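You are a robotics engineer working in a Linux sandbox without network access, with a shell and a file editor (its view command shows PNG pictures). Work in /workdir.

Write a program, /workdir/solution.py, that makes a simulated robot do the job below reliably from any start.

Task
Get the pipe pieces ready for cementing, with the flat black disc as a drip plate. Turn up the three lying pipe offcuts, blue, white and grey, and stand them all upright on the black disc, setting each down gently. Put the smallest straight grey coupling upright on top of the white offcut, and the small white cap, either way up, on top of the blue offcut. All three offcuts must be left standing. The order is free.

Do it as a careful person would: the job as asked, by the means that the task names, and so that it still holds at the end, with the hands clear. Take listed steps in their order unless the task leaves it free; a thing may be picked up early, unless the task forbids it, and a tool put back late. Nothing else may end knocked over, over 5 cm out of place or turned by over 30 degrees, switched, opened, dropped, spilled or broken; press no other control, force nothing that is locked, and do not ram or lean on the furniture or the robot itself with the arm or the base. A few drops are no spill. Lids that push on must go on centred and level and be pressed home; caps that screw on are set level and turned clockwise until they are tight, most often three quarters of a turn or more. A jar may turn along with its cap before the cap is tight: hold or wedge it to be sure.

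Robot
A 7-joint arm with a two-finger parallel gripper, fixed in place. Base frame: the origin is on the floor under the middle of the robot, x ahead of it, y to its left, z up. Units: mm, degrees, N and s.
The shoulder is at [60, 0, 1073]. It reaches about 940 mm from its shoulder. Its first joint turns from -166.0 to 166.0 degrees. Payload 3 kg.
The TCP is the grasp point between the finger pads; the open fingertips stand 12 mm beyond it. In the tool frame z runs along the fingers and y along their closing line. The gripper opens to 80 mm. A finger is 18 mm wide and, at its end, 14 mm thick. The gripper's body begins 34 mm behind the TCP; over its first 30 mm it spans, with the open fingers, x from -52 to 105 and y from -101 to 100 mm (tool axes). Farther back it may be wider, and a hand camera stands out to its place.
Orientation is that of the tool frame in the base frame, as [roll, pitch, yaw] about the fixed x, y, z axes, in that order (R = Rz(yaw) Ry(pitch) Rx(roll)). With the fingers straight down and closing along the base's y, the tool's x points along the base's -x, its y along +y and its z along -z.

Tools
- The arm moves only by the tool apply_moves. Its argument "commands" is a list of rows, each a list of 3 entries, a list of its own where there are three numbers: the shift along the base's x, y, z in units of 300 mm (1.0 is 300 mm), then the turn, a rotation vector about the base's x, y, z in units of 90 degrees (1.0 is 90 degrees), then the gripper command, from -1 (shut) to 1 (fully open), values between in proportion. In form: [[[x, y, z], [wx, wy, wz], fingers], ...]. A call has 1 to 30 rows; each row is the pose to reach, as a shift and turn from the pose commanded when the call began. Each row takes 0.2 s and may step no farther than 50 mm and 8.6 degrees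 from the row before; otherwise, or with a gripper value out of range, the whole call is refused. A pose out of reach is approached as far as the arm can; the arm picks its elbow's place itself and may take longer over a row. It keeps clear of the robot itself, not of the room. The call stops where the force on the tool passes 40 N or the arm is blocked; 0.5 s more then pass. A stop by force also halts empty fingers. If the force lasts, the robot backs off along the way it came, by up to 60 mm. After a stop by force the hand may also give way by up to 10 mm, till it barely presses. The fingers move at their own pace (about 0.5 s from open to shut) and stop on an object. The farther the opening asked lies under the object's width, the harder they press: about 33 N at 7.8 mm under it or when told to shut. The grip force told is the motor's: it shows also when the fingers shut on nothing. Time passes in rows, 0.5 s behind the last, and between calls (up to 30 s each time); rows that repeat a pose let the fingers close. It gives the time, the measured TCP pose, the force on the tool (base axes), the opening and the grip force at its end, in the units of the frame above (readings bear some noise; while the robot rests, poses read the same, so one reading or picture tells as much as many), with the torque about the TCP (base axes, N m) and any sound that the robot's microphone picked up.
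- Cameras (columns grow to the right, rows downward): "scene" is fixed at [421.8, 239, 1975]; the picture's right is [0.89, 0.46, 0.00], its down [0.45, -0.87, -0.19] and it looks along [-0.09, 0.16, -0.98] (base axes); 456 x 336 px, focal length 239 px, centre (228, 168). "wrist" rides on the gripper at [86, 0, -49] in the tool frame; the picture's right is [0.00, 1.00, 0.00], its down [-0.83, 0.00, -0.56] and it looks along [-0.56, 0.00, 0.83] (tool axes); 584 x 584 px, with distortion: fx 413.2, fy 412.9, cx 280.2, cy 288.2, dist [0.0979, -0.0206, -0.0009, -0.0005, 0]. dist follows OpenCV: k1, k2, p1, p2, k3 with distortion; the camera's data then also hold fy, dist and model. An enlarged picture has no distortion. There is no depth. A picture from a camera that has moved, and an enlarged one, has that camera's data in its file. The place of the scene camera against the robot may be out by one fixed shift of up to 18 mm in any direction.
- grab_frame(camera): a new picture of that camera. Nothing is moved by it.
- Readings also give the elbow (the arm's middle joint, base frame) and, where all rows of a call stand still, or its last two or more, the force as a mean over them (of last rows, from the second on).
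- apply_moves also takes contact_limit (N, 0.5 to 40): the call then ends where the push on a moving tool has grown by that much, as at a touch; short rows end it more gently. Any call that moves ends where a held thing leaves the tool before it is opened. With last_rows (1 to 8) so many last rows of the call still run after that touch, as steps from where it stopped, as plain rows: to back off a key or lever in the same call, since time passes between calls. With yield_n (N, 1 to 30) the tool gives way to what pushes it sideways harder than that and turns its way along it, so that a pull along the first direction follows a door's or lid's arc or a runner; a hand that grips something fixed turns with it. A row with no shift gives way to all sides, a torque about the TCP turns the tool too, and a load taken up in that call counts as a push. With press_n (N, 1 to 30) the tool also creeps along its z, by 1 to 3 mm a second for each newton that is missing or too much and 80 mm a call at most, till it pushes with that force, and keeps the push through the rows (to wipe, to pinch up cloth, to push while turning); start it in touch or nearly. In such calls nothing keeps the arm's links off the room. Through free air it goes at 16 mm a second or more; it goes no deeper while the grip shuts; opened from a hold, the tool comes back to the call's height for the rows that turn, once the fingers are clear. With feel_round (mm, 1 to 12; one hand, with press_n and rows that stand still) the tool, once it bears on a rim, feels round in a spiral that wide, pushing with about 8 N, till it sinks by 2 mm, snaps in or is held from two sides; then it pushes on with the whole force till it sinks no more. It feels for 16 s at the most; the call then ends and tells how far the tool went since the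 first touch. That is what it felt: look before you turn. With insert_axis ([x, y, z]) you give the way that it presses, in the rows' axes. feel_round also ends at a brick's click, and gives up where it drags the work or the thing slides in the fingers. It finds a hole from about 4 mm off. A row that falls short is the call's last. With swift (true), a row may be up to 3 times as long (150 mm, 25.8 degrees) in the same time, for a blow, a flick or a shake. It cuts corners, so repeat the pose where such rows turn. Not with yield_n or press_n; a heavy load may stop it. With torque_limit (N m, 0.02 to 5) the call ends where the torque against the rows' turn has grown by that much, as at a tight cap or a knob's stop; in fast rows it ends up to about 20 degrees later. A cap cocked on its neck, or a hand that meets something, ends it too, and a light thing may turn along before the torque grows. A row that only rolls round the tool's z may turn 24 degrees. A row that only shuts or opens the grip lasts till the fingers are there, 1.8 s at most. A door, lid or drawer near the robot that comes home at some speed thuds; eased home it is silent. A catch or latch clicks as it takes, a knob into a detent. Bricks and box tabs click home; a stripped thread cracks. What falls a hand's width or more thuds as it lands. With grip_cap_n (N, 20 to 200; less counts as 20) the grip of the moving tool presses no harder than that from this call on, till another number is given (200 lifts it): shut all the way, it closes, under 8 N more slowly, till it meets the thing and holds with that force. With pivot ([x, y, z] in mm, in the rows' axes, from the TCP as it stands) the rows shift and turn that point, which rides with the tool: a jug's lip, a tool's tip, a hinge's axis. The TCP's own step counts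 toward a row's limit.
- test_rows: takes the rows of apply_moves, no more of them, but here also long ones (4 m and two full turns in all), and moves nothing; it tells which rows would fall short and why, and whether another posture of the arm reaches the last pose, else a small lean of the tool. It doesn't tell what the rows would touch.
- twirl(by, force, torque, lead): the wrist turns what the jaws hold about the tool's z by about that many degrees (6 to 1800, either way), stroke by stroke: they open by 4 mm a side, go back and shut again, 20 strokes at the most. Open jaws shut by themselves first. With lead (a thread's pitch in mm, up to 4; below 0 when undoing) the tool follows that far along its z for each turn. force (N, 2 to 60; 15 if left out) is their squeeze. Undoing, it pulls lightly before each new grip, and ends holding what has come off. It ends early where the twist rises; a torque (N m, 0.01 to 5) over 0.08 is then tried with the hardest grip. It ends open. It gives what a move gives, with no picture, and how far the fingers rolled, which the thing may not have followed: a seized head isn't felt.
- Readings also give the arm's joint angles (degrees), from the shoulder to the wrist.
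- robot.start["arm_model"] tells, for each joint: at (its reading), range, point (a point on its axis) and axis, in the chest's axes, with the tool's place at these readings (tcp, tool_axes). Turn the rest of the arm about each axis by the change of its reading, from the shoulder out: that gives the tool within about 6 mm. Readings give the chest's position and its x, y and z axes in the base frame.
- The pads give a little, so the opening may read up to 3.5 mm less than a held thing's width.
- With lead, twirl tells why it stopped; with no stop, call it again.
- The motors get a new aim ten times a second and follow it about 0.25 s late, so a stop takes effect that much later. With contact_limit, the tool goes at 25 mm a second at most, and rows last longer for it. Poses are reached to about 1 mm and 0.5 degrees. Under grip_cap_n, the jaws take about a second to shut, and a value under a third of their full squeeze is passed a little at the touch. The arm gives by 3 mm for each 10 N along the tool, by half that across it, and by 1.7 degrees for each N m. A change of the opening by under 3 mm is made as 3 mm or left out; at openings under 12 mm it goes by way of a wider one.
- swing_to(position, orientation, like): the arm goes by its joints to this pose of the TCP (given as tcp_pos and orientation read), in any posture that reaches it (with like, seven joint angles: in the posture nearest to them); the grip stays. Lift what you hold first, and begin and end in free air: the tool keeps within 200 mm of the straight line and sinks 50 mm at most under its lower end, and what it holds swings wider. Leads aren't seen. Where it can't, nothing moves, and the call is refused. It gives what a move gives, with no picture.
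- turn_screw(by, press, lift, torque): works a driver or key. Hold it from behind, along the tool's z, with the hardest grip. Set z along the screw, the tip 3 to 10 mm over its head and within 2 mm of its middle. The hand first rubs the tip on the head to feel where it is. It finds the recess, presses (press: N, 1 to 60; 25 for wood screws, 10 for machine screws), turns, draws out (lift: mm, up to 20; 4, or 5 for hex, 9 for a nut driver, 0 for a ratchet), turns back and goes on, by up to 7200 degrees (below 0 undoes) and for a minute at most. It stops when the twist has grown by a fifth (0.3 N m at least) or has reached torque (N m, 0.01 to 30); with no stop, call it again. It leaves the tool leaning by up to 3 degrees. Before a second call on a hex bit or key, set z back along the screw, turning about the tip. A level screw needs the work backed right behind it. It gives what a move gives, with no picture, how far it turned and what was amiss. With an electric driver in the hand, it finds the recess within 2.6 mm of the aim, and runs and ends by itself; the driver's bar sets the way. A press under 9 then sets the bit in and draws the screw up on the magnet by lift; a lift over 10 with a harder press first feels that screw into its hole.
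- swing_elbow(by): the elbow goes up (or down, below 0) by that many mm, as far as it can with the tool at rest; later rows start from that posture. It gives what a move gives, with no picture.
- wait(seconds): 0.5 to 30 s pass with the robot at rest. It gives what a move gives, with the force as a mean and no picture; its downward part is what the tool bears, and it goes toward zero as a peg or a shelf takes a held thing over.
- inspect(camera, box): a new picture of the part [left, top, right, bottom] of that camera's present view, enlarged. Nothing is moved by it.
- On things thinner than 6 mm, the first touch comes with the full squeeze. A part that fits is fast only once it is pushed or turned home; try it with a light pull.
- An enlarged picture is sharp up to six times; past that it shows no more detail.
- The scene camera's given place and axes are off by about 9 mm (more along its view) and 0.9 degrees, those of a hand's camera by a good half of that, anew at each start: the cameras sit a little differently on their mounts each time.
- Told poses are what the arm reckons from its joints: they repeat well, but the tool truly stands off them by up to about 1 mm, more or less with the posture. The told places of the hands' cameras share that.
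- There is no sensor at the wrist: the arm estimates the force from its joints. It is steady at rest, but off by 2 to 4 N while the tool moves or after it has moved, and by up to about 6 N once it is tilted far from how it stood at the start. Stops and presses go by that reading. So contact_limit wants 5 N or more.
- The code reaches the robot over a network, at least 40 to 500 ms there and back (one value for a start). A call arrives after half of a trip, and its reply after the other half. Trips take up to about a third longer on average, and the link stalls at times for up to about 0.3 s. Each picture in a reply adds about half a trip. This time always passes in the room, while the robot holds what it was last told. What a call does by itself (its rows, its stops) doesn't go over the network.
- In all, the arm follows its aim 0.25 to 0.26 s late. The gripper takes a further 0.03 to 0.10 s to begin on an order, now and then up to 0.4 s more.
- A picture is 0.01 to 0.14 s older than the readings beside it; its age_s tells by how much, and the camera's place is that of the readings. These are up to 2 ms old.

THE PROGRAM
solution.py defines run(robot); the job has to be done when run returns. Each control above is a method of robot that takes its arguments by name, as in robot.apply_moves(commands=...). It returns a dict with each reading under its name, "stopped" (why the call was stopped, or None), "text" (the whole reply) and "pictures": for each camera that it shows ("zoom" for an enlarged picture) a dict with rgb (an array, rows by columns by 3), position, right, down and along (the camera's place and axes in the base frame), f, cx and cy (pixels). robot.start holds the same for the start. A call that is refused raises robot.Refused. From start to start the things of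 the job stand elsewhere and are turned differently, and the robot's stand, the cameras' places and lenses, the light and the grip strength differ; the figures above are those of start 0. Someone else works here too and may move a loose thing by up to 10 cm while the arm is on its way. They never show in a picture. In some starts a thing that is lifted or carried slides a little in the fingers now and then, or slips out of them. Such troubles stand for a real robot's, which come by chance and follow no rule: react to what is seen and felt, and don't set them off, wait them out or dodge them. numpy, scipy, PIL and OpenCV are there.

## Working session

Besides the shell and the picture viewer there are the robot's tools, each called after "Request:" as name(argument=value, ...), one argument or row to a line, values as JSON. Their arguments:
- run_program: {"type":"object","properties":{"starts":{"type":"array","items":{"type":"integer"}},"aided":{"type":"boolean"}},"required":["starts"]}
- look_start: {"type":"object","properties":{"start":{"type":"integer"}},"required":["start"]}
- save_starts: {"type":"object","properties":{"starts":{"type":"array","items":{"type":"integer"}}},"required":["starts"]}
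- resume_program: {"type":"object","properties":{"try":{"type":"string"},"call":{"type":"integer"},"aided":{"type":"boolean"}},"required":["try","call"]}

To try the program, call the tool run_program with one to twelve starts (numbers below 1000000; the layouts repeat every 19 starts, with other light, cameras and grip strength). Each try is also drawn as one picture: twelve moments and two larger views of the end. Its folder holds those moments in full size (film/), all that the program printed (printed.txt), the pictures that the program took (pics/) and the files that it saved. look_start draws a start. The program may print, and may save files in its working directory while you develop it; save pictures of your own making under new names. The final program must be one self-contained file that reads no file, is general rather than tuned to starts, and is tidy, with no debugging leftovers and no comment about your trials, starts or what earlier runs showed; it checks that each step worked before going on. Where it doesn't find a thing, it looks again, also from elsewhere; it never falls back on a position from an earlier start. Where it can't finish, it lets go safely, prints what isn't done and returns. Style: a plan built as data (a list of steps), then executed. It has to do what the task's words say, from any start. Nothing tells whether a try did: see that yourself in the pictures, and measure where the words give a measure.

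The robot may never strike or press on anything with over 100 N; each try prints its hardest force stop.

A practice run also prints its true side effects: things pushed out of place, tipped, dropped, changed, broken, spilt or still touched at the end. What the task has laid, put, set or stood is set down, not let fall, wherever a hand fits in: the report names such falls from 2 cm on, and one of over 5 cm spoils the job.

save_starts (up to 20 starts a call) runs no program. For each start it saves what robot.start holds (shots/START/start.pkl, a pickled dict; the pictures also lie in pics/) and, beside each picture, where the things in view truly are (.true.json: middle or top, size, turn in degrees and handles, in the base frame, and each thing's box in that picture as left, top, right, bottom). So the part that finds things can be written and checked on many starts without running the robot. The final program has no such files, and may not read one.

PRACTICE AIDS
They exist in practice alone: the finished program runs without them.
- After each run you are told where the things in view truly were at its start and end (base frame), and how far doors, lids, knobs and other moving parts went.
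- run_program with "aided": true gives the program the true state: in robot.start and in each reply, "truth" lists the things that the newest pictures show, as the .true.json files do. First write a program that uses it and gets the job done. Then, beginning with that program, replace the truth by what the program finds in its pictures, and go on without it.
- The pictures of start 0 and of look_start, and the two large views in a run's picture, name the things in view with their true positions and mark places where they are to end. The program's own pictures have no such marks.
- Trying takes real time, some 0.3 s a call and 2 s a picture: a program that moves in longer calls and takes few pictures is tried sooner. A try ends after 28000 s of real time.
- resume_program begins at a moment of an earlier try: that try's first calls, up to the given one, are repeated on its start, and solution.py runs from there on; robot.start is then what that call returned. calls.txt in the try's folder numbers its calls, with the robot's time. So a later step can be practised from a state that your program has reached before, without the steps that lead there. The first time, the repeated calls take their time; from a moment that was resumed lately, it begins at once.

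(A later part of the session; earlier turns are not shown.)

```bash
cd /workdir && sed -n 355,722p solution.py
```

```text
# --------------------------------------------------------------------------- the robot's own shape

def loft(layers, spacing=12.0):
    """Points on the skin of a body whose cross-sections are given as (z, x0, x1, y0, y1)."""
    def steps(a, b, size):
        return np.linspace(a, b, int(np.ceil(size / spacing)) + 1)

    layers = np.array(layers, float)
    cuts = [layers[0]]
    for a, b in zip(layers, layers[1:]):
        cuts += list(steps(a, b, abs(b[0] - a[0]))[1:])
    return np.array([(x, y, z) for i, (z, x0, x1, y0, y1) in enumerate(cuts)
                     for x in steps(x0, x1, x1 - x0) for y in steps(y0, y1, y1 - y0)
                     if i == 0 or x in (x0, x1) or y in (y0, y1)])


def balls(points, radius):
    return np.c_[points, np.full(len(points), radius)]


FINGER = balls(loft([(12, -9, 9, 0, 14), (-8, -9, 9, 0, 15), (-24, -11, 11, 12, 26),
                     (-34, -11, 11, 12, 26)], 9.0), 1.5)
PALM = np.vstack([
    balls(loft([(-34, -18, 18, -94, 94), (-46, -21, 21, -101, 100), (-94, -31, 31, -104, 102),
                (-118, -30, 30, -104, 102)]), 4.0),
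    balls(loft([(-46, -52, -31, -17, 17), (-86, -52, -31, -17, 17)]), 4.0),
    balls(loft([(-47, 94, 96, -21, 21), (-62, 75, 107, -21, 21), (-68, 78, 111, -21, 21),
                (-83, 90, 92, -21, 21)]), 8.0),
    balls(np.linspace((30, 0, -92), (80, 0, -68), 6), 9.0),
    balls(np.linspace((0, 0, -140), (0, 0, -255), 5), 58.0),
    balls(np.array([(0, -65, -135)]), 42.0),
])


LEVER = 300.0                                            # mm that count as much as a radian
LEAST_BEND = 8.0                                         # of the wrist, which may flip as it goes through straight
EASY_FOLD, FULL_FOLD = 14.0, 4.0                         # what the elbow keeps from its end
MOST_TWIST = 80.0                                        # of the forearm, while the elbow is folded tightly


def hand_shape(opening, held=None):
    """The hand, with what it holds, as balls (x, y, z, radius with a margin) in the tool frame."""
    finger = FINGER + (0, opening / 2, 0, 0)
    parts = [PALM, finger, finger * (1, -1, 1, 1)]
    if held is not None:
        parts.append(balls(held.skin(), 0.0))
    return np.vstack(parts)


class Arm:
    """The arm's kinematics, to tell beforehand what it reaches and where its wrist will be."""

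    def __init__(self, start):
        model, chest = start["arm_model"], np.array(start["chest axes"])
        self.at, self.range = np.array(model["at"]), np.array(model["range"])
        self.points = np.array(model["point"]) @ chest + start["chest position"]
        self.axes = np.array(model["axis"]) @ chest
        self.tcp = np.array(model["tcp"]) @ chest + start["chest position"]
        self.tool = (np.array(model["tool_axes"]) @ chest).T
        self.shoulder = self.points[1]
        self.fold = EASY_FOLD

    def forward(self, joints):
        turn, shift = np.tile(np.eye(3), (len(joints), 1, 1)), np.zeros((len(joints), 3))
        points, axes = [], []
        for point, axis, angle in zip(self.points, self.axes, (joints - self.at).T):
            points.append(turn @ point + shift)
            axes.append(turn @ axis)
            turn = turn @ Rotation.from_rotvec(np.outer(angle, axis), degrees=True).as_matrix()
            shift = points[-1] - turn @ point
        return turn @ self.tcp + shift, turn @ self.tool, np.stack(points, 1), np.stack(axes, 1)

    def step(self, joints, poses, rest=0.0):
        """The least change of the joints toward the poses, and the error before it; `rest` lifts the elbow."""
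        tcp, tool, points, axes = self.forward(joints)
        twist = Rotation.from_matrix(tool_axes(poses) @ tool.transpose(0, 2, 1)).as_rotvec()
        error = np.c_[(poses[:, :3] - tcp) / LEVER, twist][..., None]
        jac = np.concatenate([np.cross(axes, tcp[:, None] - points) / LEVER, axes], 2)
        pull = -rest * np.radians(joints * (0, 0, 1, 0, 0.3, 0, 0))[..., None]
        gram = jac.transpose(0, 2, 1) @ jac + 2e-3 * np.eye(6)
        change = np.degrees(pull + jac @ np.linalg.solve(gram, error - jac.transpose(0, 2, 1) @ pull))
        return np.clip(change[..., 0], -25, 25), np.linalg.norm(error[..., 0], axis=1)

    def solve(self, poses):
        """Per pose: whether it is reached with the elbow on top, and the joint angles."""
        facing = bearing(poses[:, :3] - 200 * tool_axes(poses)[:, :, 2] - self.shoulder)
        joints = np.tile([0.0, 15, 0, 115, 0, 50, 0], (len(poses), 1))
        joints[:, 0], joints[:, 6] = facing, facing - poses[:, 3]
        joints[:, 5] -= poses[:, 4] * np.cos(np.radians(joints[:, 6]))
        low, high = self.range[:, 0] + (5, 5, 5, 21, 10, 0, 8), self.range[:, 1] - (5, 5, 5, self.fold, 10, 4, 8)
        low[5] = LEAST_BEND
        for rest in np.r_[np.full(14, 0.5), np.zeros(6)]:
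            change, error = self.step(joints, poses, rest)
            joints = np.clip(joints + change, low, high)
        tight = joints[:, 3] > self.range[3, 1] - EASY_FOLD + 0.5
        return (error < 0.006) & ~(tight & (np.abs(joints[:, 4]) > MOST_TWIST)), joints

    def track(self, joints, poses):
        """The joint angles that the real arm goes through, as it follows these poses with the least turning."""
        trail = [joints[None]]
        for pose in np.repeat(poses[:, None], 2, axis=0):
            trail.append(trail[-1] + self.step(trail[-1], pose)[0])
        return np.vstack(trail)

    def links(self, joints):
        """Points along the wrist and the forearm."""
        _, _, points, axes = self.forward(joints)
        wrist, across, forearm = points[:, 5], axes[:, 5], axes[:, 4]
        return np.stack([wrist, wrist + 70 * across, wrist - 70 * across, wrist - 110 * forearm,
                         wrist - 220 * forearm, points[:, 3]], 1)


# --------------------------------------------------------------------------- planning of moves

LINK_RADIUS = 68.0
TRAVEL_MARGIN, HEADROOM = 14.0, 42.0                     # from things, and over the bench top
HOVER = 65.0
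MOST_GOALS = 8                                           # that a way is looked for


def stretch(a, b, mm, degrees):
    """How many steps of the given size lie between two poses."""
    return max(np.linalg.norm((b - a)[:3]) / mm, np.linalg.norm((b - a)[3:]) / degrees)


def sampled(path, mm=12.0, degrees=5.0):
    legs = [np.linspace(a, b, int(stretch(a, b, mm, degrees)) + 2)[1:] for a, b in zip(path, path[1:])]
    return np.vstack([path[0]] + legs)


def ranked(cost):
    """Indices of the finite costs, the lowest first."""
    return np.argsort(cost)[:np.isfinite(cost).sum()]


class Planner:
    """Finds poses and paths that keep the hand, its load and the arm off the room."""

    def __init__(self, arm, room):
        self.arm, self.room = arm, room
        self.random = np.random.default_rng(0)

    def gaps(self, poses, shape):
        """The hand's distance from each solid thing (rows) at each pose (columns)."""
        gaps = []
        for some in np.array_split(poses, len(poses) // 40 + 1):     # a few at a time, to spare memory
            points = some[:, None, :3] + shape[:, :3] @ tool_axes(some).transpose(0, 2, 1)
            gaps.append((self.room.distances(points) - shape[:, 3]).min(2))
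        return np.hstack(gaps)

    def gap(self, poses, shape):
        return self.gaps(poses, shape).min(0)

    def strain(self, poses):
        """How awkward each pose is for the arm; infinite where it is out of reach or in the way."""
        reached, joints = self.arm.solve(poses)
        clear = self.room.distances(self.arm.links(joints)).min((0, 2)) > LINK_RADIUS
        to_limit = np.minimum(joints - self.arm.range[:, 0], self.arm.range[:, 1] - joints)
        cost = (np.maximum(0, 1 - to_limit / 35) ** 2).sum(1) + (joints[:, 2] / 45) ** 2 + (joints[:, 4] / 90) ** 2
        return np.where(reached & clear, cost + np.maximum(0, 1 - joints[:, 5] / 30) ** 2, np.inf)

    def rate(self, outer, inner, shape):
        """Cost of going straight between each outer and inner pose; infinite where that fails."""
        cost = self.strain(inner) if len(inner) else np.zeros(0)
        for part in np.linspace(0, 1, 6):
            alive = np.flatnonzero(np.isfinite(cost))
            if not len(alive):
                break
            poses = inner[alive] + part * (outer - inner)[alive]
            gaps = self.gaps(poses, shape)
            cost[alive] += np.where(gaps.min(0) > 0, (np.clip(1 - gaps / 15, 0, 1) ** 2).sum(0), np.inf)
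            if part == 1:
                cost[alive] = (cost[alive] + self.strain(poses)) / 2
        return cost

    def hover(self, poses, distance=HOVER):
        """Where the hand closes in from: overhead or, under the shelf or the tray's lip, along its fingers."""
        room, places = self.room, poses[..., :3]
        under = (room.bench.depth(places) > SHELF_FRONT) | (np.abs(room.tray.beyond(places, TRAY_INSIDE) - 16) < 16)
        return shifted(poses, distance * np.where(under[..., None], -tool_axes(poses)[..., 2], UP))

    def azimuths(self, point, step=15.0):
        """The hand's azimuths that the last joint may allow at this place."""
        return bearing(point - self.arm.shoulder) + np.arange(-135.0, 225.0, step)

    def passable(self, path, shape):
        """Whether a path keeps its distance; next to its ends it may be as close as they are."""
        poses = sampled(path)
        ends = self.gaps(poses[[0, -1]], shape)
        margins = np.r_[HEADROOM, np.full(len(ends) - 1, TRAVEL_MARGIN)][:, None]
        moved = np.r_[0, np.cumsum(np.linalg.norm(np.diff(poses, axis=0) * (1, 1, 1, 2, 2, 2), axis=1))]
        allowed = [np.minimum(end[:, None], margins) - 1.0 + margins * np.maximum(way - 60, 0) / 70
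                   for end, way in zip(ends.T, (moved, moved[-1] - moved))]
        need = np.minimum(margins, np.minimum(*allowed))
        for part in (slice(2, None, 4), slice(None)):
            if np.any(self.gaps(poses[part], shape) < need[:, part]):
                return False
        return bool(np.isfinite(self.strain(poses[2:-1:2])).all()) if len(poses) > 3 else True

    def suits_arm(self, joints, path):
        """Whether the arm, setting out with these joint angles, keeps its wrist bent and off the room."""
        trail = self.arm.track(joints, sampled(path, 25.0, 6.0))
        beyond = np.maximum(self.arm.range[:, 0] - trail, trail - self.arm.range[:, 1])
        return (beyond.max() < 1 and trail[:, 5].min() > min(LEAST_BEND / 2, joints[5] - 2)
                and self.room.distances(self.arm.links(trail)).min() > LINK_RADIUS - 12)

    def routes(self, start, joints, goals, shape):
        """Clear paths to one goal after another, the low and direct ones first and the awkward ones last."""
        awkward = []
        for goal in goals[self.gap(goals, shape) > 0][:MOST_GOALS]:
            for path in itertools.islice(filter(partial(self.passable, shape=shape), self.route_ideas(start, goal)), 6):
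                if self.suits_arm(joints, path):
                    yield path
                else:
                    awkward.append(path)
        yield from awkward

    def route_ideas(self, start, goal):
        back = -heading(self.room.bench.yaw)
        yield [start, goal]
        for height, retreat in sorted(itertools.product((15, 35, 60, 90, 130, 180), (0, 70, 150)),
                                      key=lambda pair: pair[0] + 0.8 * pair[1]):
            ends = []
            for pose in (start, goal):
                drawn = shifted(pose, back * np.clip(self.room.bench.depth(pose[:3]) - 150, 0, retreat))
                ends.append([pose, drawn, shifted(drawn, height * UP)])
            yield ends[0] + ends[1][::-1]
            level = max(start[2], goal[2]) + height - 15
            ends[0][2], ends[1][2] = (np.r_[end[2][:2], level, end[2][3:]] for end in ends)
            yield ends[0] + ends[1][::-1]
        for _ in range(300):
            ends = []
            for pose in (start, goal):
                away = self.random.uniform(0, 120) * unit(self.random.normal(size=3) + 1.5 * UP + back)
                ends.append(shifted(pose, away * (1, 1, away[2] > 0)))
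            middle = (ends[0] + ends[1]) / 2 + self.random.normal(size=6) * (70, 70, 0, 25, 15, 0)
            middle[2] += self.random.uniform(0, 200)
            yield [start, ends[0], middle, ends[1], goal]

    def viewpoints(self, target, distance, slant, azimuth, shape, sides=(0.0,)):
        """Poses from which the hand camera sees the target about as asked, the best first.

        `sides` tells how far to the left or right of the picture's middle the target may show.
        """
        choices = np.array(list(itertools.product(self.azimuths(target), (-62, -48, -34, -22, -10, 2, 14),
                                                  (0.8, 1.0, 1.25), sides)))
        poses = posed(STILL, choices[:, 0], choices[:, 1])
        axes = tool_axes(poses)
        look = unit(axes @ CAMERA_LOOK + choices[:, 3:] * axes[..., 1])
        poses[:, :3] = target - distance * choices[:, 2:3] * look - axes @ CAMERA_PLACE
        cost = (((np.degrees(np.arccos(-look[:, 2])) - slant) / 22) ** 2 + np.abs(poses[:, 3] - azimuth) / 60
                + 4 * np.abs(choices[:, 2] - 1))
        gaps = self.gaps(poses, shape)
        clear = (gaps[0] > HEADROOM) & (gaps.min(0) > 22)
        if not clear.any():
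            return poses[clear]
        sight_lines = target - look[clear, None] * np.arange(35.0, 0.8 * distance, 6)[:, None]
        hidden = self.room.distances(sight_lines).min((0, 2)) < 8
        return poses[clear][ranked(cost[clear] + 3 * hidden + self.strain(poses[clear]))]


# --------------------------------------------------------------------------- planning of grips

@dataclass(frozen=True)
class Grip:
    """`lean` is the hand's tilt once the thing is upright, `depth` the pads' distance from its top.

    A grip `askew` takes a thing at any angle or off its axis, only to get it out of a tight place.
    """
    lean: float
    depth: float
    opening: float
    askew: bool = False


def fingertips(tilt):
    """How far the fingers reach below the TCP at this tilt, with a little to spare."""
    return 2.5 - (FINGER[:, :3] @ tool_axes(posed(STILL, 0, tilt))[2]).min()


def grips(kind, leans):
    """The grips with these leans, first with room to spare and then in ever tighter forms."""
    for spare, part in ((14.0, 1.0), (9.0, 0.7), (8.0, 0.1)):
        for lean in leans:
            depth = min(part * min(20.0, kind.length / 3.5), kind.length - fingertips(lean))
            yield Grip(lean, depth, 2 * kind.radius + spare)


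def release_opening(kind):
    return 2 * kind.radius + 13.0


def pick_poses(tube, grip, azimuths):
    """Hand poses that take the tube in this grip."""
    if tube.upright:
        tilt, ups = grip.lean, np.tile(UP, (len(azimuths), 1))
    else:
        side = 1.0 if grip.lean > 0 else -1.0
        tilt = grip.lean - 90 * side
        if not grip.askew:
            turns = bearing(tube.axis) + np.arange(-540.0, 541.0, 180.0)
            azimuths = turns[(turns >= azimuths[0]) & (turns <= azimuths[-1])]
            if abs(grip.lean) <= 60:                        # to be stood up, so the right way up
                azimuths = azimuths[side * tube.way * (heading(azimuths) @ tube.axis) >= 0]
        ups = side * heading(azimuths)
    places = tube.centre + ups * (tube.kind.length / 2 - grip.depth)
    ground = tube.centre[2] - (tube.kind.length / 2 if tube.upright else tube.kind.radius * FLAT)
    places[:, 2] = np.maximum(places[:, 2], ground + fingertips(tilt))
    if tube.upright and (tube.way < 0 or grip.askew):       # short of its axis, to lay it down or to spare a wall
        places -= 4.5 * np.sign(tilt) * heading(azimuths)
    return posed(places, azimuths, tilt)


def rake_poses(tube, pull, middle_azimuth, opening, on_top):
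    """Hand poses with the fingertips behind the thing, or on top of it, to draw it toward `pull`.

    Of open fingers only the trailing one is used. That, a tilt or a roll keeps the palm off a wall.
    """
    turn, tilt, roll, depth = np.array(list(itertools.product(
        (90.0, -90.0) if opening else np.arange(0.0, 360, 45), np.arange(-50.0, 51, 10),
        (0.0, 8.0, 14.0, 19.0) if opening else (0.0, -20.0, 20.0, -38.0, 38.0),
        (0.0,) if on_top else (18.0, 10.0, 5.0)))).T
    side = np.where(turn < 0, -1, 1)
    poses = posed(STILL, nearest_turn(pull + turn, middle_azimuth), tilt, side * roll)
    axes, way, skin = tool_axes(poses), heading(pull), tube.skin() - tube.centre
    finger = FINGER[:, :3] + (0, opening / 2, 0)
    points = finger if opening else np.vstack([finger, finger * (1, -1, 1)])
    points = points * np.c_[side ** 2, side, side ** 2][:, None] @ axes.transpose(0, 2, 1)
    lowest = points[..., 2].min(1)
    low = points[..., 2] < (lowest + 1.5 * depth + 3)[:, None]
    tips = (points * low[..., None]).sum(1) / low.sum(1)[:, None]
    if not on_top:
        tips += np.outer(np.where(low, points @ way, -np.inf).max(1) - tips @ way + (skin @ -way).max() + 3, way)
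    tips[:, 2] = lowest + depth - skin[:, 2].max()
    poses[:, :3] = tube.centre - tips
    return poses[on_top | (axes[..., 2] @ way > -0.45)]     # a finger that leans over the thing would pin it


def as_held(tube, grip, origin, axes):
    """The tube in the tool frame, its axis pointing to the end that is to be on top."""
    held = tube.in_tool(origin, axes)
    if grip.askew:
        return held
    up = tool_axes(posed(STILL, 0, grip.lean))[2]
    flip = 1 if held.axis @ up > 0 else -1
    return Tube(tube.kind, held.centre * (1, 0, 1), flip * unit(held.axis * (1, 0, 1)), flip * tube.way)


def place_poses(held, centres, azimuths, upright=True):
    """Hand poses that bring the held thing's middle to these places, standing or lying."""
    tilt = np.degrees(np.arctan2(-held.axis[0], -held.axis[2]))
    if not upright:
        tilt -= 90 * np.sign(tilt)
    poses = posed(centres, azimuths, tilt)
    poses[:, :3] -= tool_axes(poses) @ held.centre
    return poses


def standoff(poses):
    """Where the hand waits before setting down, and goes afterwards: drawn back if it leans."""
    back = -45 * np.sign(poses[..., 4:5]) * heading(poses[..., 3]) + 16 * UP
    away = np.where(np.abs(poses[..., 4:5]) > 25, back, 50 * UP)
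    return np.concatenate([poses[..., :3] + away, poses[..., 3:]], -1)


# --------------------------------------------------------------------------- pictures
```

```bash
cd /workdir && sed -n 1147,1520p solution.py
```

```text
# --------------------------------------------------------------------------- moving the hand

class Hand:
    """The robot's hand: where it is, what it holds, and the calls that move it."""

    def __init__(self, robot):
        self.robot = robot
        self.opening = FULL_OPENING
        self.held = None                # in the tool frame
        self.dropped = None             # in the base frame, as it left the fingers
        self.mount = np.zeros(6)
        joints = robot.start["joint angles"]
        self.pose = posed(STILL, joints[0] - joints[6], 0)
        self.read(robot.start, self.pose)

    def read(self, reply, aim):
        self.latest = None
        self.origin = np.array(reply["tcp_pos"], float)
        self.axes = Rotation.from_euler("xyz", reply["orientation"], degrees=True).as_matrix()
        self.width, self.joints = reply["grip_width"], np.array(reply["joint angles"])
        azimuth = nearest_turn(bearing(self.axes[:, 1]) - 90, (self.pose[3] + aim[3]) / 2)
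        tilt = np.degrees(np.arctan2(-self.axes[2, 0], -self.axes[2, 2]))
        self.pose = posed(self.origin, azimuth, tilt, np.degrees(np.arcsin(self.axes[2, 1])))

    @property
    def shape(self):
        return hand_shape(self.opening if self.held is None else self.width, self.held)

    @property
    def load(self):
        """What is held, as a list of tubes in the base frame."""
        return [] if self.held is None else [self.held.in_base(self.origin, self.axes)]

    def rows(self, poses):
        turns = Rotation.from_matrix(tool_axes(poses) @ self.axes.T).as_rotvec(degrees=True)
        for before, turn in zip(turns, turns[1:]):
            if np.linalg.norm(turn - before) > 180:         # past half a turn: keep going the same way
                turn -= 360 * unit(turn)
        fingers = 2 * self.opening / FULL_OPENING - 1
        return [[((pose[:3] - self.origin) / 300).tolist(), (turn / 90).tolist(), fingers]
                for pose, turn in zip(poses, turns)]

    def call(self, control, aim, **arguments):
        """Use a control; tells why it stopped, if it did, and notices a lost load."""
        try:
            reply = control(**arguments)
        except self.robot.Refused as refusal:
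            raise Unreachable(f"the robot refused a move ({refusal})") from refusal
        self.read(reply, aim)
        if self.held is not None and self.width < 2 * self.held.kind.radius - 8:
            (self.dropped,), self.held = self.load, None
            raise Knock(f"the {self.dropped.kind.name} is no longer in the fingers")
        return reply["stopped"]

    def send(self, rows, aim, **limits):
        return self.call(self.robot.apply_moves, aim, commands=rows, **limits)

    def raise_elbow(self):
        """Undo the elbow's sideways drift, as the planned arm has it on top."""
        if abs(self.joints[2]) > 30:
            self.call(self.robot.swing_elbow, self.pose, by=300)

    def change_posture(self, joints):
        """Swing the arm into the posture nearest to these joint angles; the hand ends where it is."""
        angles = Rotation.from_matrix(self.axes).as_euler("xyz", degrees=True)
        stopped = self.call(self.robot.swing_to, self.pose, position=self.origin.tolist(),
                            orientation=angles.tolist(), like=joints.tolist())
        if stopped:
            raise Knock(f"the arm was stopped ({stopped})")

    def can_follow(self, path):
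        poses = sampled(path, 400.0, 40.0)[1:]
        return len(poses) > 30 or "would fall short" not in self.robot.test_rows(commands=self.rows(poses))

    def follow(self, path, pace=1.0):
        """Go along a path, easing in and out of each leg."""
        pace *= 1.0 if self.held is None else 0.7
        stops = sampled([self.pose, *path[1:]], 800 * pace, 100.0)
        for a, b in zip(stops, stops[1:]):
            steps = stretch(a, b, 36 * pace, 6.5 * pace)
            if steps < 0.02 and len(stops) > 2:
                continue
            count = int(steps) + 3
            speed = np.minimum(np.minimum(np.arange(count), np.arange(count)[::-1]) + 1, 3)
            parts = np.cumsum(speed) / speed.sum()
            stopped = self.send(self.rows(a + np.outer(parts, b - a)), b)
            if stopped:
                raise Knock(f"the arm was stopped ({stopped})")
            if stretch(self.pose, b, 6.0, 3.0) > 1:
                raise Trouble("the arm fell short of a pose")
            if steps > 4:
                self.raise_elbow()

    def settle_at(self, pose):
        """A short, slow move, repeated till the pose is met closely."""
        for _ in range(2):
            if stretch(self.pose, pose, 1.0, 0.8) < 1:
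                break
            self.follow([self.pose, pose], 0.5)
        if stretch(self.pose, pose, 2.5, 2.0) > 1:
            raise Trouble("the arm fell short of a pose")

    def feel_toward(self, pose, limit, step):
        """Go straight to the pose, but stop at a touch; tells whether there was one."""
        count = min(int(stretch(self.pose, pose, step, 1.0)) + 1, 30)
        poses = np.linspace(self.pose, pose, count + 1)[1:]
        return bool(self.send(self.rows(poses), pose, contact_limit=limit))

    def set_fingers(self, opening):
        if opening != self.opening:
            self.opening = opening
            self.send([[[0, 0, 0], [0, 0, 0], 2 * opening / FULL_OPENING - 1]] * 2, self.pose)

    def as_picture(self, data):
        return Picture(data, (self.origin, self.axes, self.width))

    def picture(self):
        """What the hand camera shows; one picture serves until the next move."""
        if self.latest is None:
            self.call(self.robot.wait, self.pose, seconds=0.5)
            self.latest = self.as_picture(self.robot.grab_frame(camera="wrist")["pictures"]["wrist"])
        self.latest.correct(self.mount)
        return self.latest


# --------------------------------------------------------------------------- finding things

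CLOSE, WIDE = 250.0, 420.0                               # distances to look from
FREE_AIR = (120.0, 250.0)                                # from the bench's front edge and top
FRONT_STOPS = ((30, 280), (50, 0), (70, -280))           # depth and along, to survey from
BACK_STOPS = ((260, -420), (260, -140), (260, 140), (260, 420))
CALIBRATION_VIEWS = ((260, 0, -60), (150, 34, -60), (150, 0, 50), (150, 34, 150))    # distance, slant, azimuth


class Scout:
    """Takes the hand through the room, and keeps up with what its camera shows there."""

    def __init__(self, robot):
        self.hand, first = Hand(robot), robot.start["pictures"]
        self.overview = [Picture(first["scene"]), self.hand.as_picture(first["wrist"])]
        self.room = Room(self.rough_bench())
        self.planner = Planner(Arm(robot.start), self.room)

    def rough_bench(self, *pictures):
        return replace(find_bench([*self.overview, *pictures]), doubt=60.0)

    def go_to(self, goals):
        """Go to the first of these poses that there is a way to."""
        hand = self.hand
        for path in filter(hand.can_follow, self.planner.routes(hand.pose, hand.joints, goals, hand.shape)):
            hand.follow(path)
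            return path[-1]
        raise Unreachable("found no clear way")

    @property
    def planned_joints(self):
        return self.planner.arm.solve(self.hand.pose[None])[1][0]

    @property
    def flipped(self):
        """Whether the wrist or the shoulder has strayed out of the posture that moves are planned in."""
        return np.abs(self.hand.joints - self.planned_joints).max() > 90

    def free_air(self, like):
        """Poses high over the front of the bench, turned about as this one is; the easiest first."""
        bench = self.room.bench
        aside, tilt = np.array(list(itertools.product((0, -150, 150), (0, -20, 20, -40, 40)))).T
        poses = posed(bench.point(FREE_AIR[0], bench.along(like[:3]) + aside, FREE_AIR[1]), like[3], like[4] + tilt)
        return poses[ranked(self.planner.strain(poses) + np.abs(aside) / 150 + np.abs(tilt) / 40)]

    def travel(self, goals):
        """Go to one of the poses, by way of free air if need be; there a flipped, empty arm is swung back."""
        hand = self.hand
        if hand.held is None and self.flipped:
            with suppress(Unreachable):
                self.go_to(self.free_air(hand.pose))
                if self.flipped:
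                    hand.change_posture(self.planned_joints)
        with suppress(Unreachable):
            return self.go_to(goals)
        if len(goals):
            self.go_to(self.free_air((hand.pose + goals[0]) / 2))
        return self.go_to(goals)

    def look_at(self, target, distance, slant=0.0, azimuth=None):
        """A picture of the target, past whatever is held, and from farther off if the hand has no room."""
        hand = self.hand
        shape, sides = (hand_shape(FULL_OPENING), (0.0,)) if hand.held is None else (hand.shape, (-0.38, 0.38))
        azimuth = hand.pose[3] if azimuth is None else azimuth
        goals = self.planner.viewpoints(target, distance, slant, azimuth, shape, sides)
        if not len(goals):
            goals = self.planner.viewpoints(target, distance + 90, slant, azimuth, shape, sides)
        self.travel(goals)
        if hand.held is None:
            hand.set_fingers(FULL_OPENING)
        return hand.picture()

    def look_closely(self, tube, azimuth=None):
        if tube.upright and tube.kind != DISC:
            return self.look_at(tube.top, CLOSE, 22.0, azimuth)
        return self.look_at(tube.centre, CLOSE + tube.kind.radius, 0.0, azimuth)

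    def another_azimuth(self, target):
        choices = self.planner.azimuths(target)[4:-4]
        return self.planner.random.choice(choices[np.abs(choices - self.hand.pose[3]) > 60])

    def look_along_front(self):
        """Pictures of the bench's front edge, which make sure of it before the hand goes near the shelf."""
        room, guess = self.room, self.room.bench
        pictures = [self.look_at(guess.point(*stop), WIDE) for stop in FRONT_STOPS]
        room.bench = self.rough_bench(*pictures)
        if max(apart(guess.point(*stop), room.bench.point(*stop)) for stop in FRONT_STOPS) > 80:
            raise Trouble("the bench is not where it seemed to be")
        return pictures

    def survey(self):
        """Map the bench, the tray and the things, and measure how the hand camera is mounted."""
        room, self.hand.mount = self.room, np.zeros(6)
        pictures = self.look_along_front() + [self.look_at(room.bench.point(*stop), WIDE) for stop in BACK_STOPS]
        room.warmth = np.median([np.median(picture.tones[..., 1][picture.open_view > 0]) for picture in pictures])
        self.map_furniture(pictures, 25.0)
        room.tubes = assign(candidates(pictures, (CAP, WHITE), room))
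        self.find(CAP)
        self.calibrate(room.tubes[CAP])
        for picture in pictures:
            picture.correct(self.hand.mount)
        self.map_furniture(pictures, 0.0)
        room.tubes = assign(candidates(pictures, KINDS, room, [room.tubes[CAP]])) | {CAP: room.tubes[CAP]}
        if COUPLING in room.tubes and room.tubes[COUPLING].upright:
            room.tubes[COUPLING] = replace(room.tubes[COUPLING], way=1)
        room.elbows = find_elbows(pictures, room)
        room.tubes = {kind: tube for kind, tube in room.tubes.items() if not any(map(tube.overlaps, room.elbows))}
        places = room.bench.along(np.array([room.tray.centre] + [tube.centre for tube in room.tubes.values()]))
        room.span = places.min(), places.max()

    def map_furniture(self, pictures, doubt):
        room = self.room
        room.bench = replace(find_bench(pictures, room.bench), doubt=doubt + 10)
        tray = find_tray(pictures, room)
        if tray is None:
            raise Trouble("the tray was not found")
        room.tray = replace(tray, doubt=doubt / 2)
        room.bench = replace(room.bench, low_from=room.bench.along(tray.centre) - TRAY_OUTSIDE[1] - doubt)

    def calibrate(self, tube):
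        """Find the camera's mounting error from how one thing seems to shift between views."""
        ahead, height, sightings = bearing(tube.centre - self.planner.arm.shoulder), tube.centre[2], []
        for distance, slant, turn in CALIBRATION_VIEWS:
            picture = self.look_at(tube.centre, distance, slant, ahead + turn)
            fit = fit_tube(picture, tube, [(18 * way, STILL) for way in np.eye(3)], picture.open_view)
            sightings.append((picture, (fit.tube.centre - picture.origin) @ picture.axes))
            mount, centre, misfit = solve_mount(sightings, height)
            if not fit.good or misfit > 4:
                raise Trouble("the views for the camera's calibration disagree")
            self.hand.mount, tube = mount, replace(tube, centre=centre)
        self.room.note(replace(tube, centre=np.r_[centre[:2], height]))

    def certain_tubes(self):
        room = self.room
        tubes = [tube for kind, tube in room.tubes.items() if kind not in room.doubtful | {DISC}]
        return tubes + room.elbows + self.hand.load

    def view_of(self, picture, tube):
        """The part of the picture in which nothing known stands before this thing."""
        def distance(other):
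            return np.linalg.norm(other.centre - picture.origin)

        view = picture.view_past([other for other in self.certain_tubes() if other.kind != tube.kind
                                  and (tube.kind == DISC or distance(other) < distance(tube))])
        for wall in self.room.tray.walls_between(picture.origin, tube.centre):
            picture.cover(view, wall)
        return view

    def sight(self, picture, tube, reach, strict=False):
        """Whether the thing is within `reach` of this place, where it is then noted; None if out of view."""
        view = self.view_of(picture, tube)
        fit = refit(picture, self.room.rested(tube), reach, view)
        if not fit.shows(0.35):
            return None
        if ((fit.clear if strict else fit.good) and has_its_colour(picture, fit.tube, view, self.room.warmth)
                and not any(fit.tube.overlaps(arm) for arm in self.room.elbows)):
            self.room.note(fit.tube)
            return True
        return False

    def views_for(self, kind):
        """Pictures of where the thing was last, of its surroundings, and then of the whole bench."""
        room, last = self.room, self.room.tubes.get(kind)
        looks = []
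        if last is not None:
            looks += [lambda: self.look_closely(last),
                      lambda: self.look_closely(last, self.another_azimuth(last.centre)),
                      lambda: self.look_at(last.centre, WIDE, 0.0, self.another_azimuth(last.centre))]
        alongs = room.bench.along(room.tray.centre) + np.arange(-850.0, 151, 200)
        places = room.bench.point(np.array([[20.0], [210.0], [400.0]]), alongs).reshape(-1, 3)
        near = self.hand.origin if last is None else last.centre
        looks += [partial(self.look_at, place, 0.8 * WIDE, 0.0, room.bench.yaw)
                  for place in sorted(places, key=partial(apart, near))]
        for look in looks:
            try:
                yield look()
            except Unreachable:
                continue

    def find(self, kind):
        """Get a close look at the thing, searching ever wider if it is not where it was."""
        room, last, rejected = self.room, self.room.tubes.get(kind), []
        room.doubtful |= {kind} if kind == DISC else {kind, *room.borne_by(kind)}
        for picture in self.views_for(kind):
            for other in TOP_DOWN:
                if other in room.doubtful and other in room.tubes:
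                    self.sight(picture, room.tubes[other], 20 if other == kind else 6, strict=True)
            if kind not in room.doubtful:
                return
            fits = candidates([picture], room.doubtful, room, self.certain_tubes())
            tube = assign([fit for fit in fits if fit.tube.kind != kind
                           or not any(fit.tube.overlaps(other) for other in rejected)]).get(kind)
            if tube is not None:
                if last is not None and last.upright and tube.upright and abs(last.centre[2] - tube.centre[2]) < 8:
                    tube = replace(tube, way=last.way)      # shifted, not fallen
                room.tubes[kind] = tube
                for _ in range(2):
                    if self.sight(self.look_closely(tube, self.another_azimuth(tube.centre)), tube, 20, strict=True):
                        return
                rejected.append(tube)
        raise Missing(f"the {kind.name} was not found")

    def approach(self, kind, goals):
        """Go to one of the poses beside the thing, and make sure that it is still there."""
        hand, room = self.hand, self.room
        opening, before = hand.opening, room.tubes[kind]
        goal = self.travel(goals)
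        if hand.held is None and self.flipped:
            self.travel(goal[None])
        if self.sight(hand.picture(), before, 8) is False:
            self.find(kind)
            after = room.tubes[kind]
            if np.linalg.norm(after.centre - before.centre) > 5 or abs(after.axis @ before.axis) < 0.99:
                raise Trouble(f"the {kind.name} has moved")
            hand.set_fingers(opening)
            self.travel(goal[None])
        return goal

    def read_way_up(self, kind):
        """Tell a fallen coupling's ends apart by its print, looking at one side after another."""
        hand, room, tube = self.hand, self.room, self.room.tubes[kind]
        poses = self.planner.viewpoints(tube.centre, 150.0, 48.0, hand.pose[3], hand_shape(FULL_OPENING))
        eyes = poses[:, :3] + tool_axes(poses) @ CAMERA_PLACE
        new_sides = unit(eyes - tube.centre) @ tube.normals(8).T > 0.48
        with suppress(Unreachable):
            while new_sides.any() and room.tubes[kind].unread:
                gain = new_sides.sum(1)
                pose = self.travel(poses[ranked(np.where(gain > 0, np.linspace(0, 8, len(gain)) - gain, np.inf))])
                new_sides[:, new_sides[(poses == pose).all(1).argmax()]] = False
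                hand.set_fingers(FULL_OPENING)
                picture = hand.picture()
                if self.sight(picture, room.tubes[kind], 4):
                    tube = room.tubes[kind]
                    room.tubes[kind] = replace(tube, way=print_side(picture, tube, self.view_of(picture, tube)))


# --------------------------------------------------------------------------- doing the job

MOST_MISHAPS = 16                                        # for any one thing
ELBOW_ROOM = 220.0                                       # things this close may bar the way to another

# Leans for taking a thing, in groups; the most wished first.
TO_TURN_UP = (42, 46, 38, 52, 58), (-60,)
ONTO_DISC = (35, 45, 20), (-35,)
OUT_OF_TRAY = (-15, 8, 0), (-30, -38), (16, 25, 35)
ONTO_OFFCUT = (-38, -30, -45), (-15, 8, 0), (16, 25, 35)
TO_LAY_DOWN = ((46, -58, 39),)
TO_SHIFT_STANDING = ((8, 0, 16, -15, -25, 25, -35, 35, -45),)
TO_SHIFT_LYING = ((90, 75, 62, -75, 50, -60, 41),)
```

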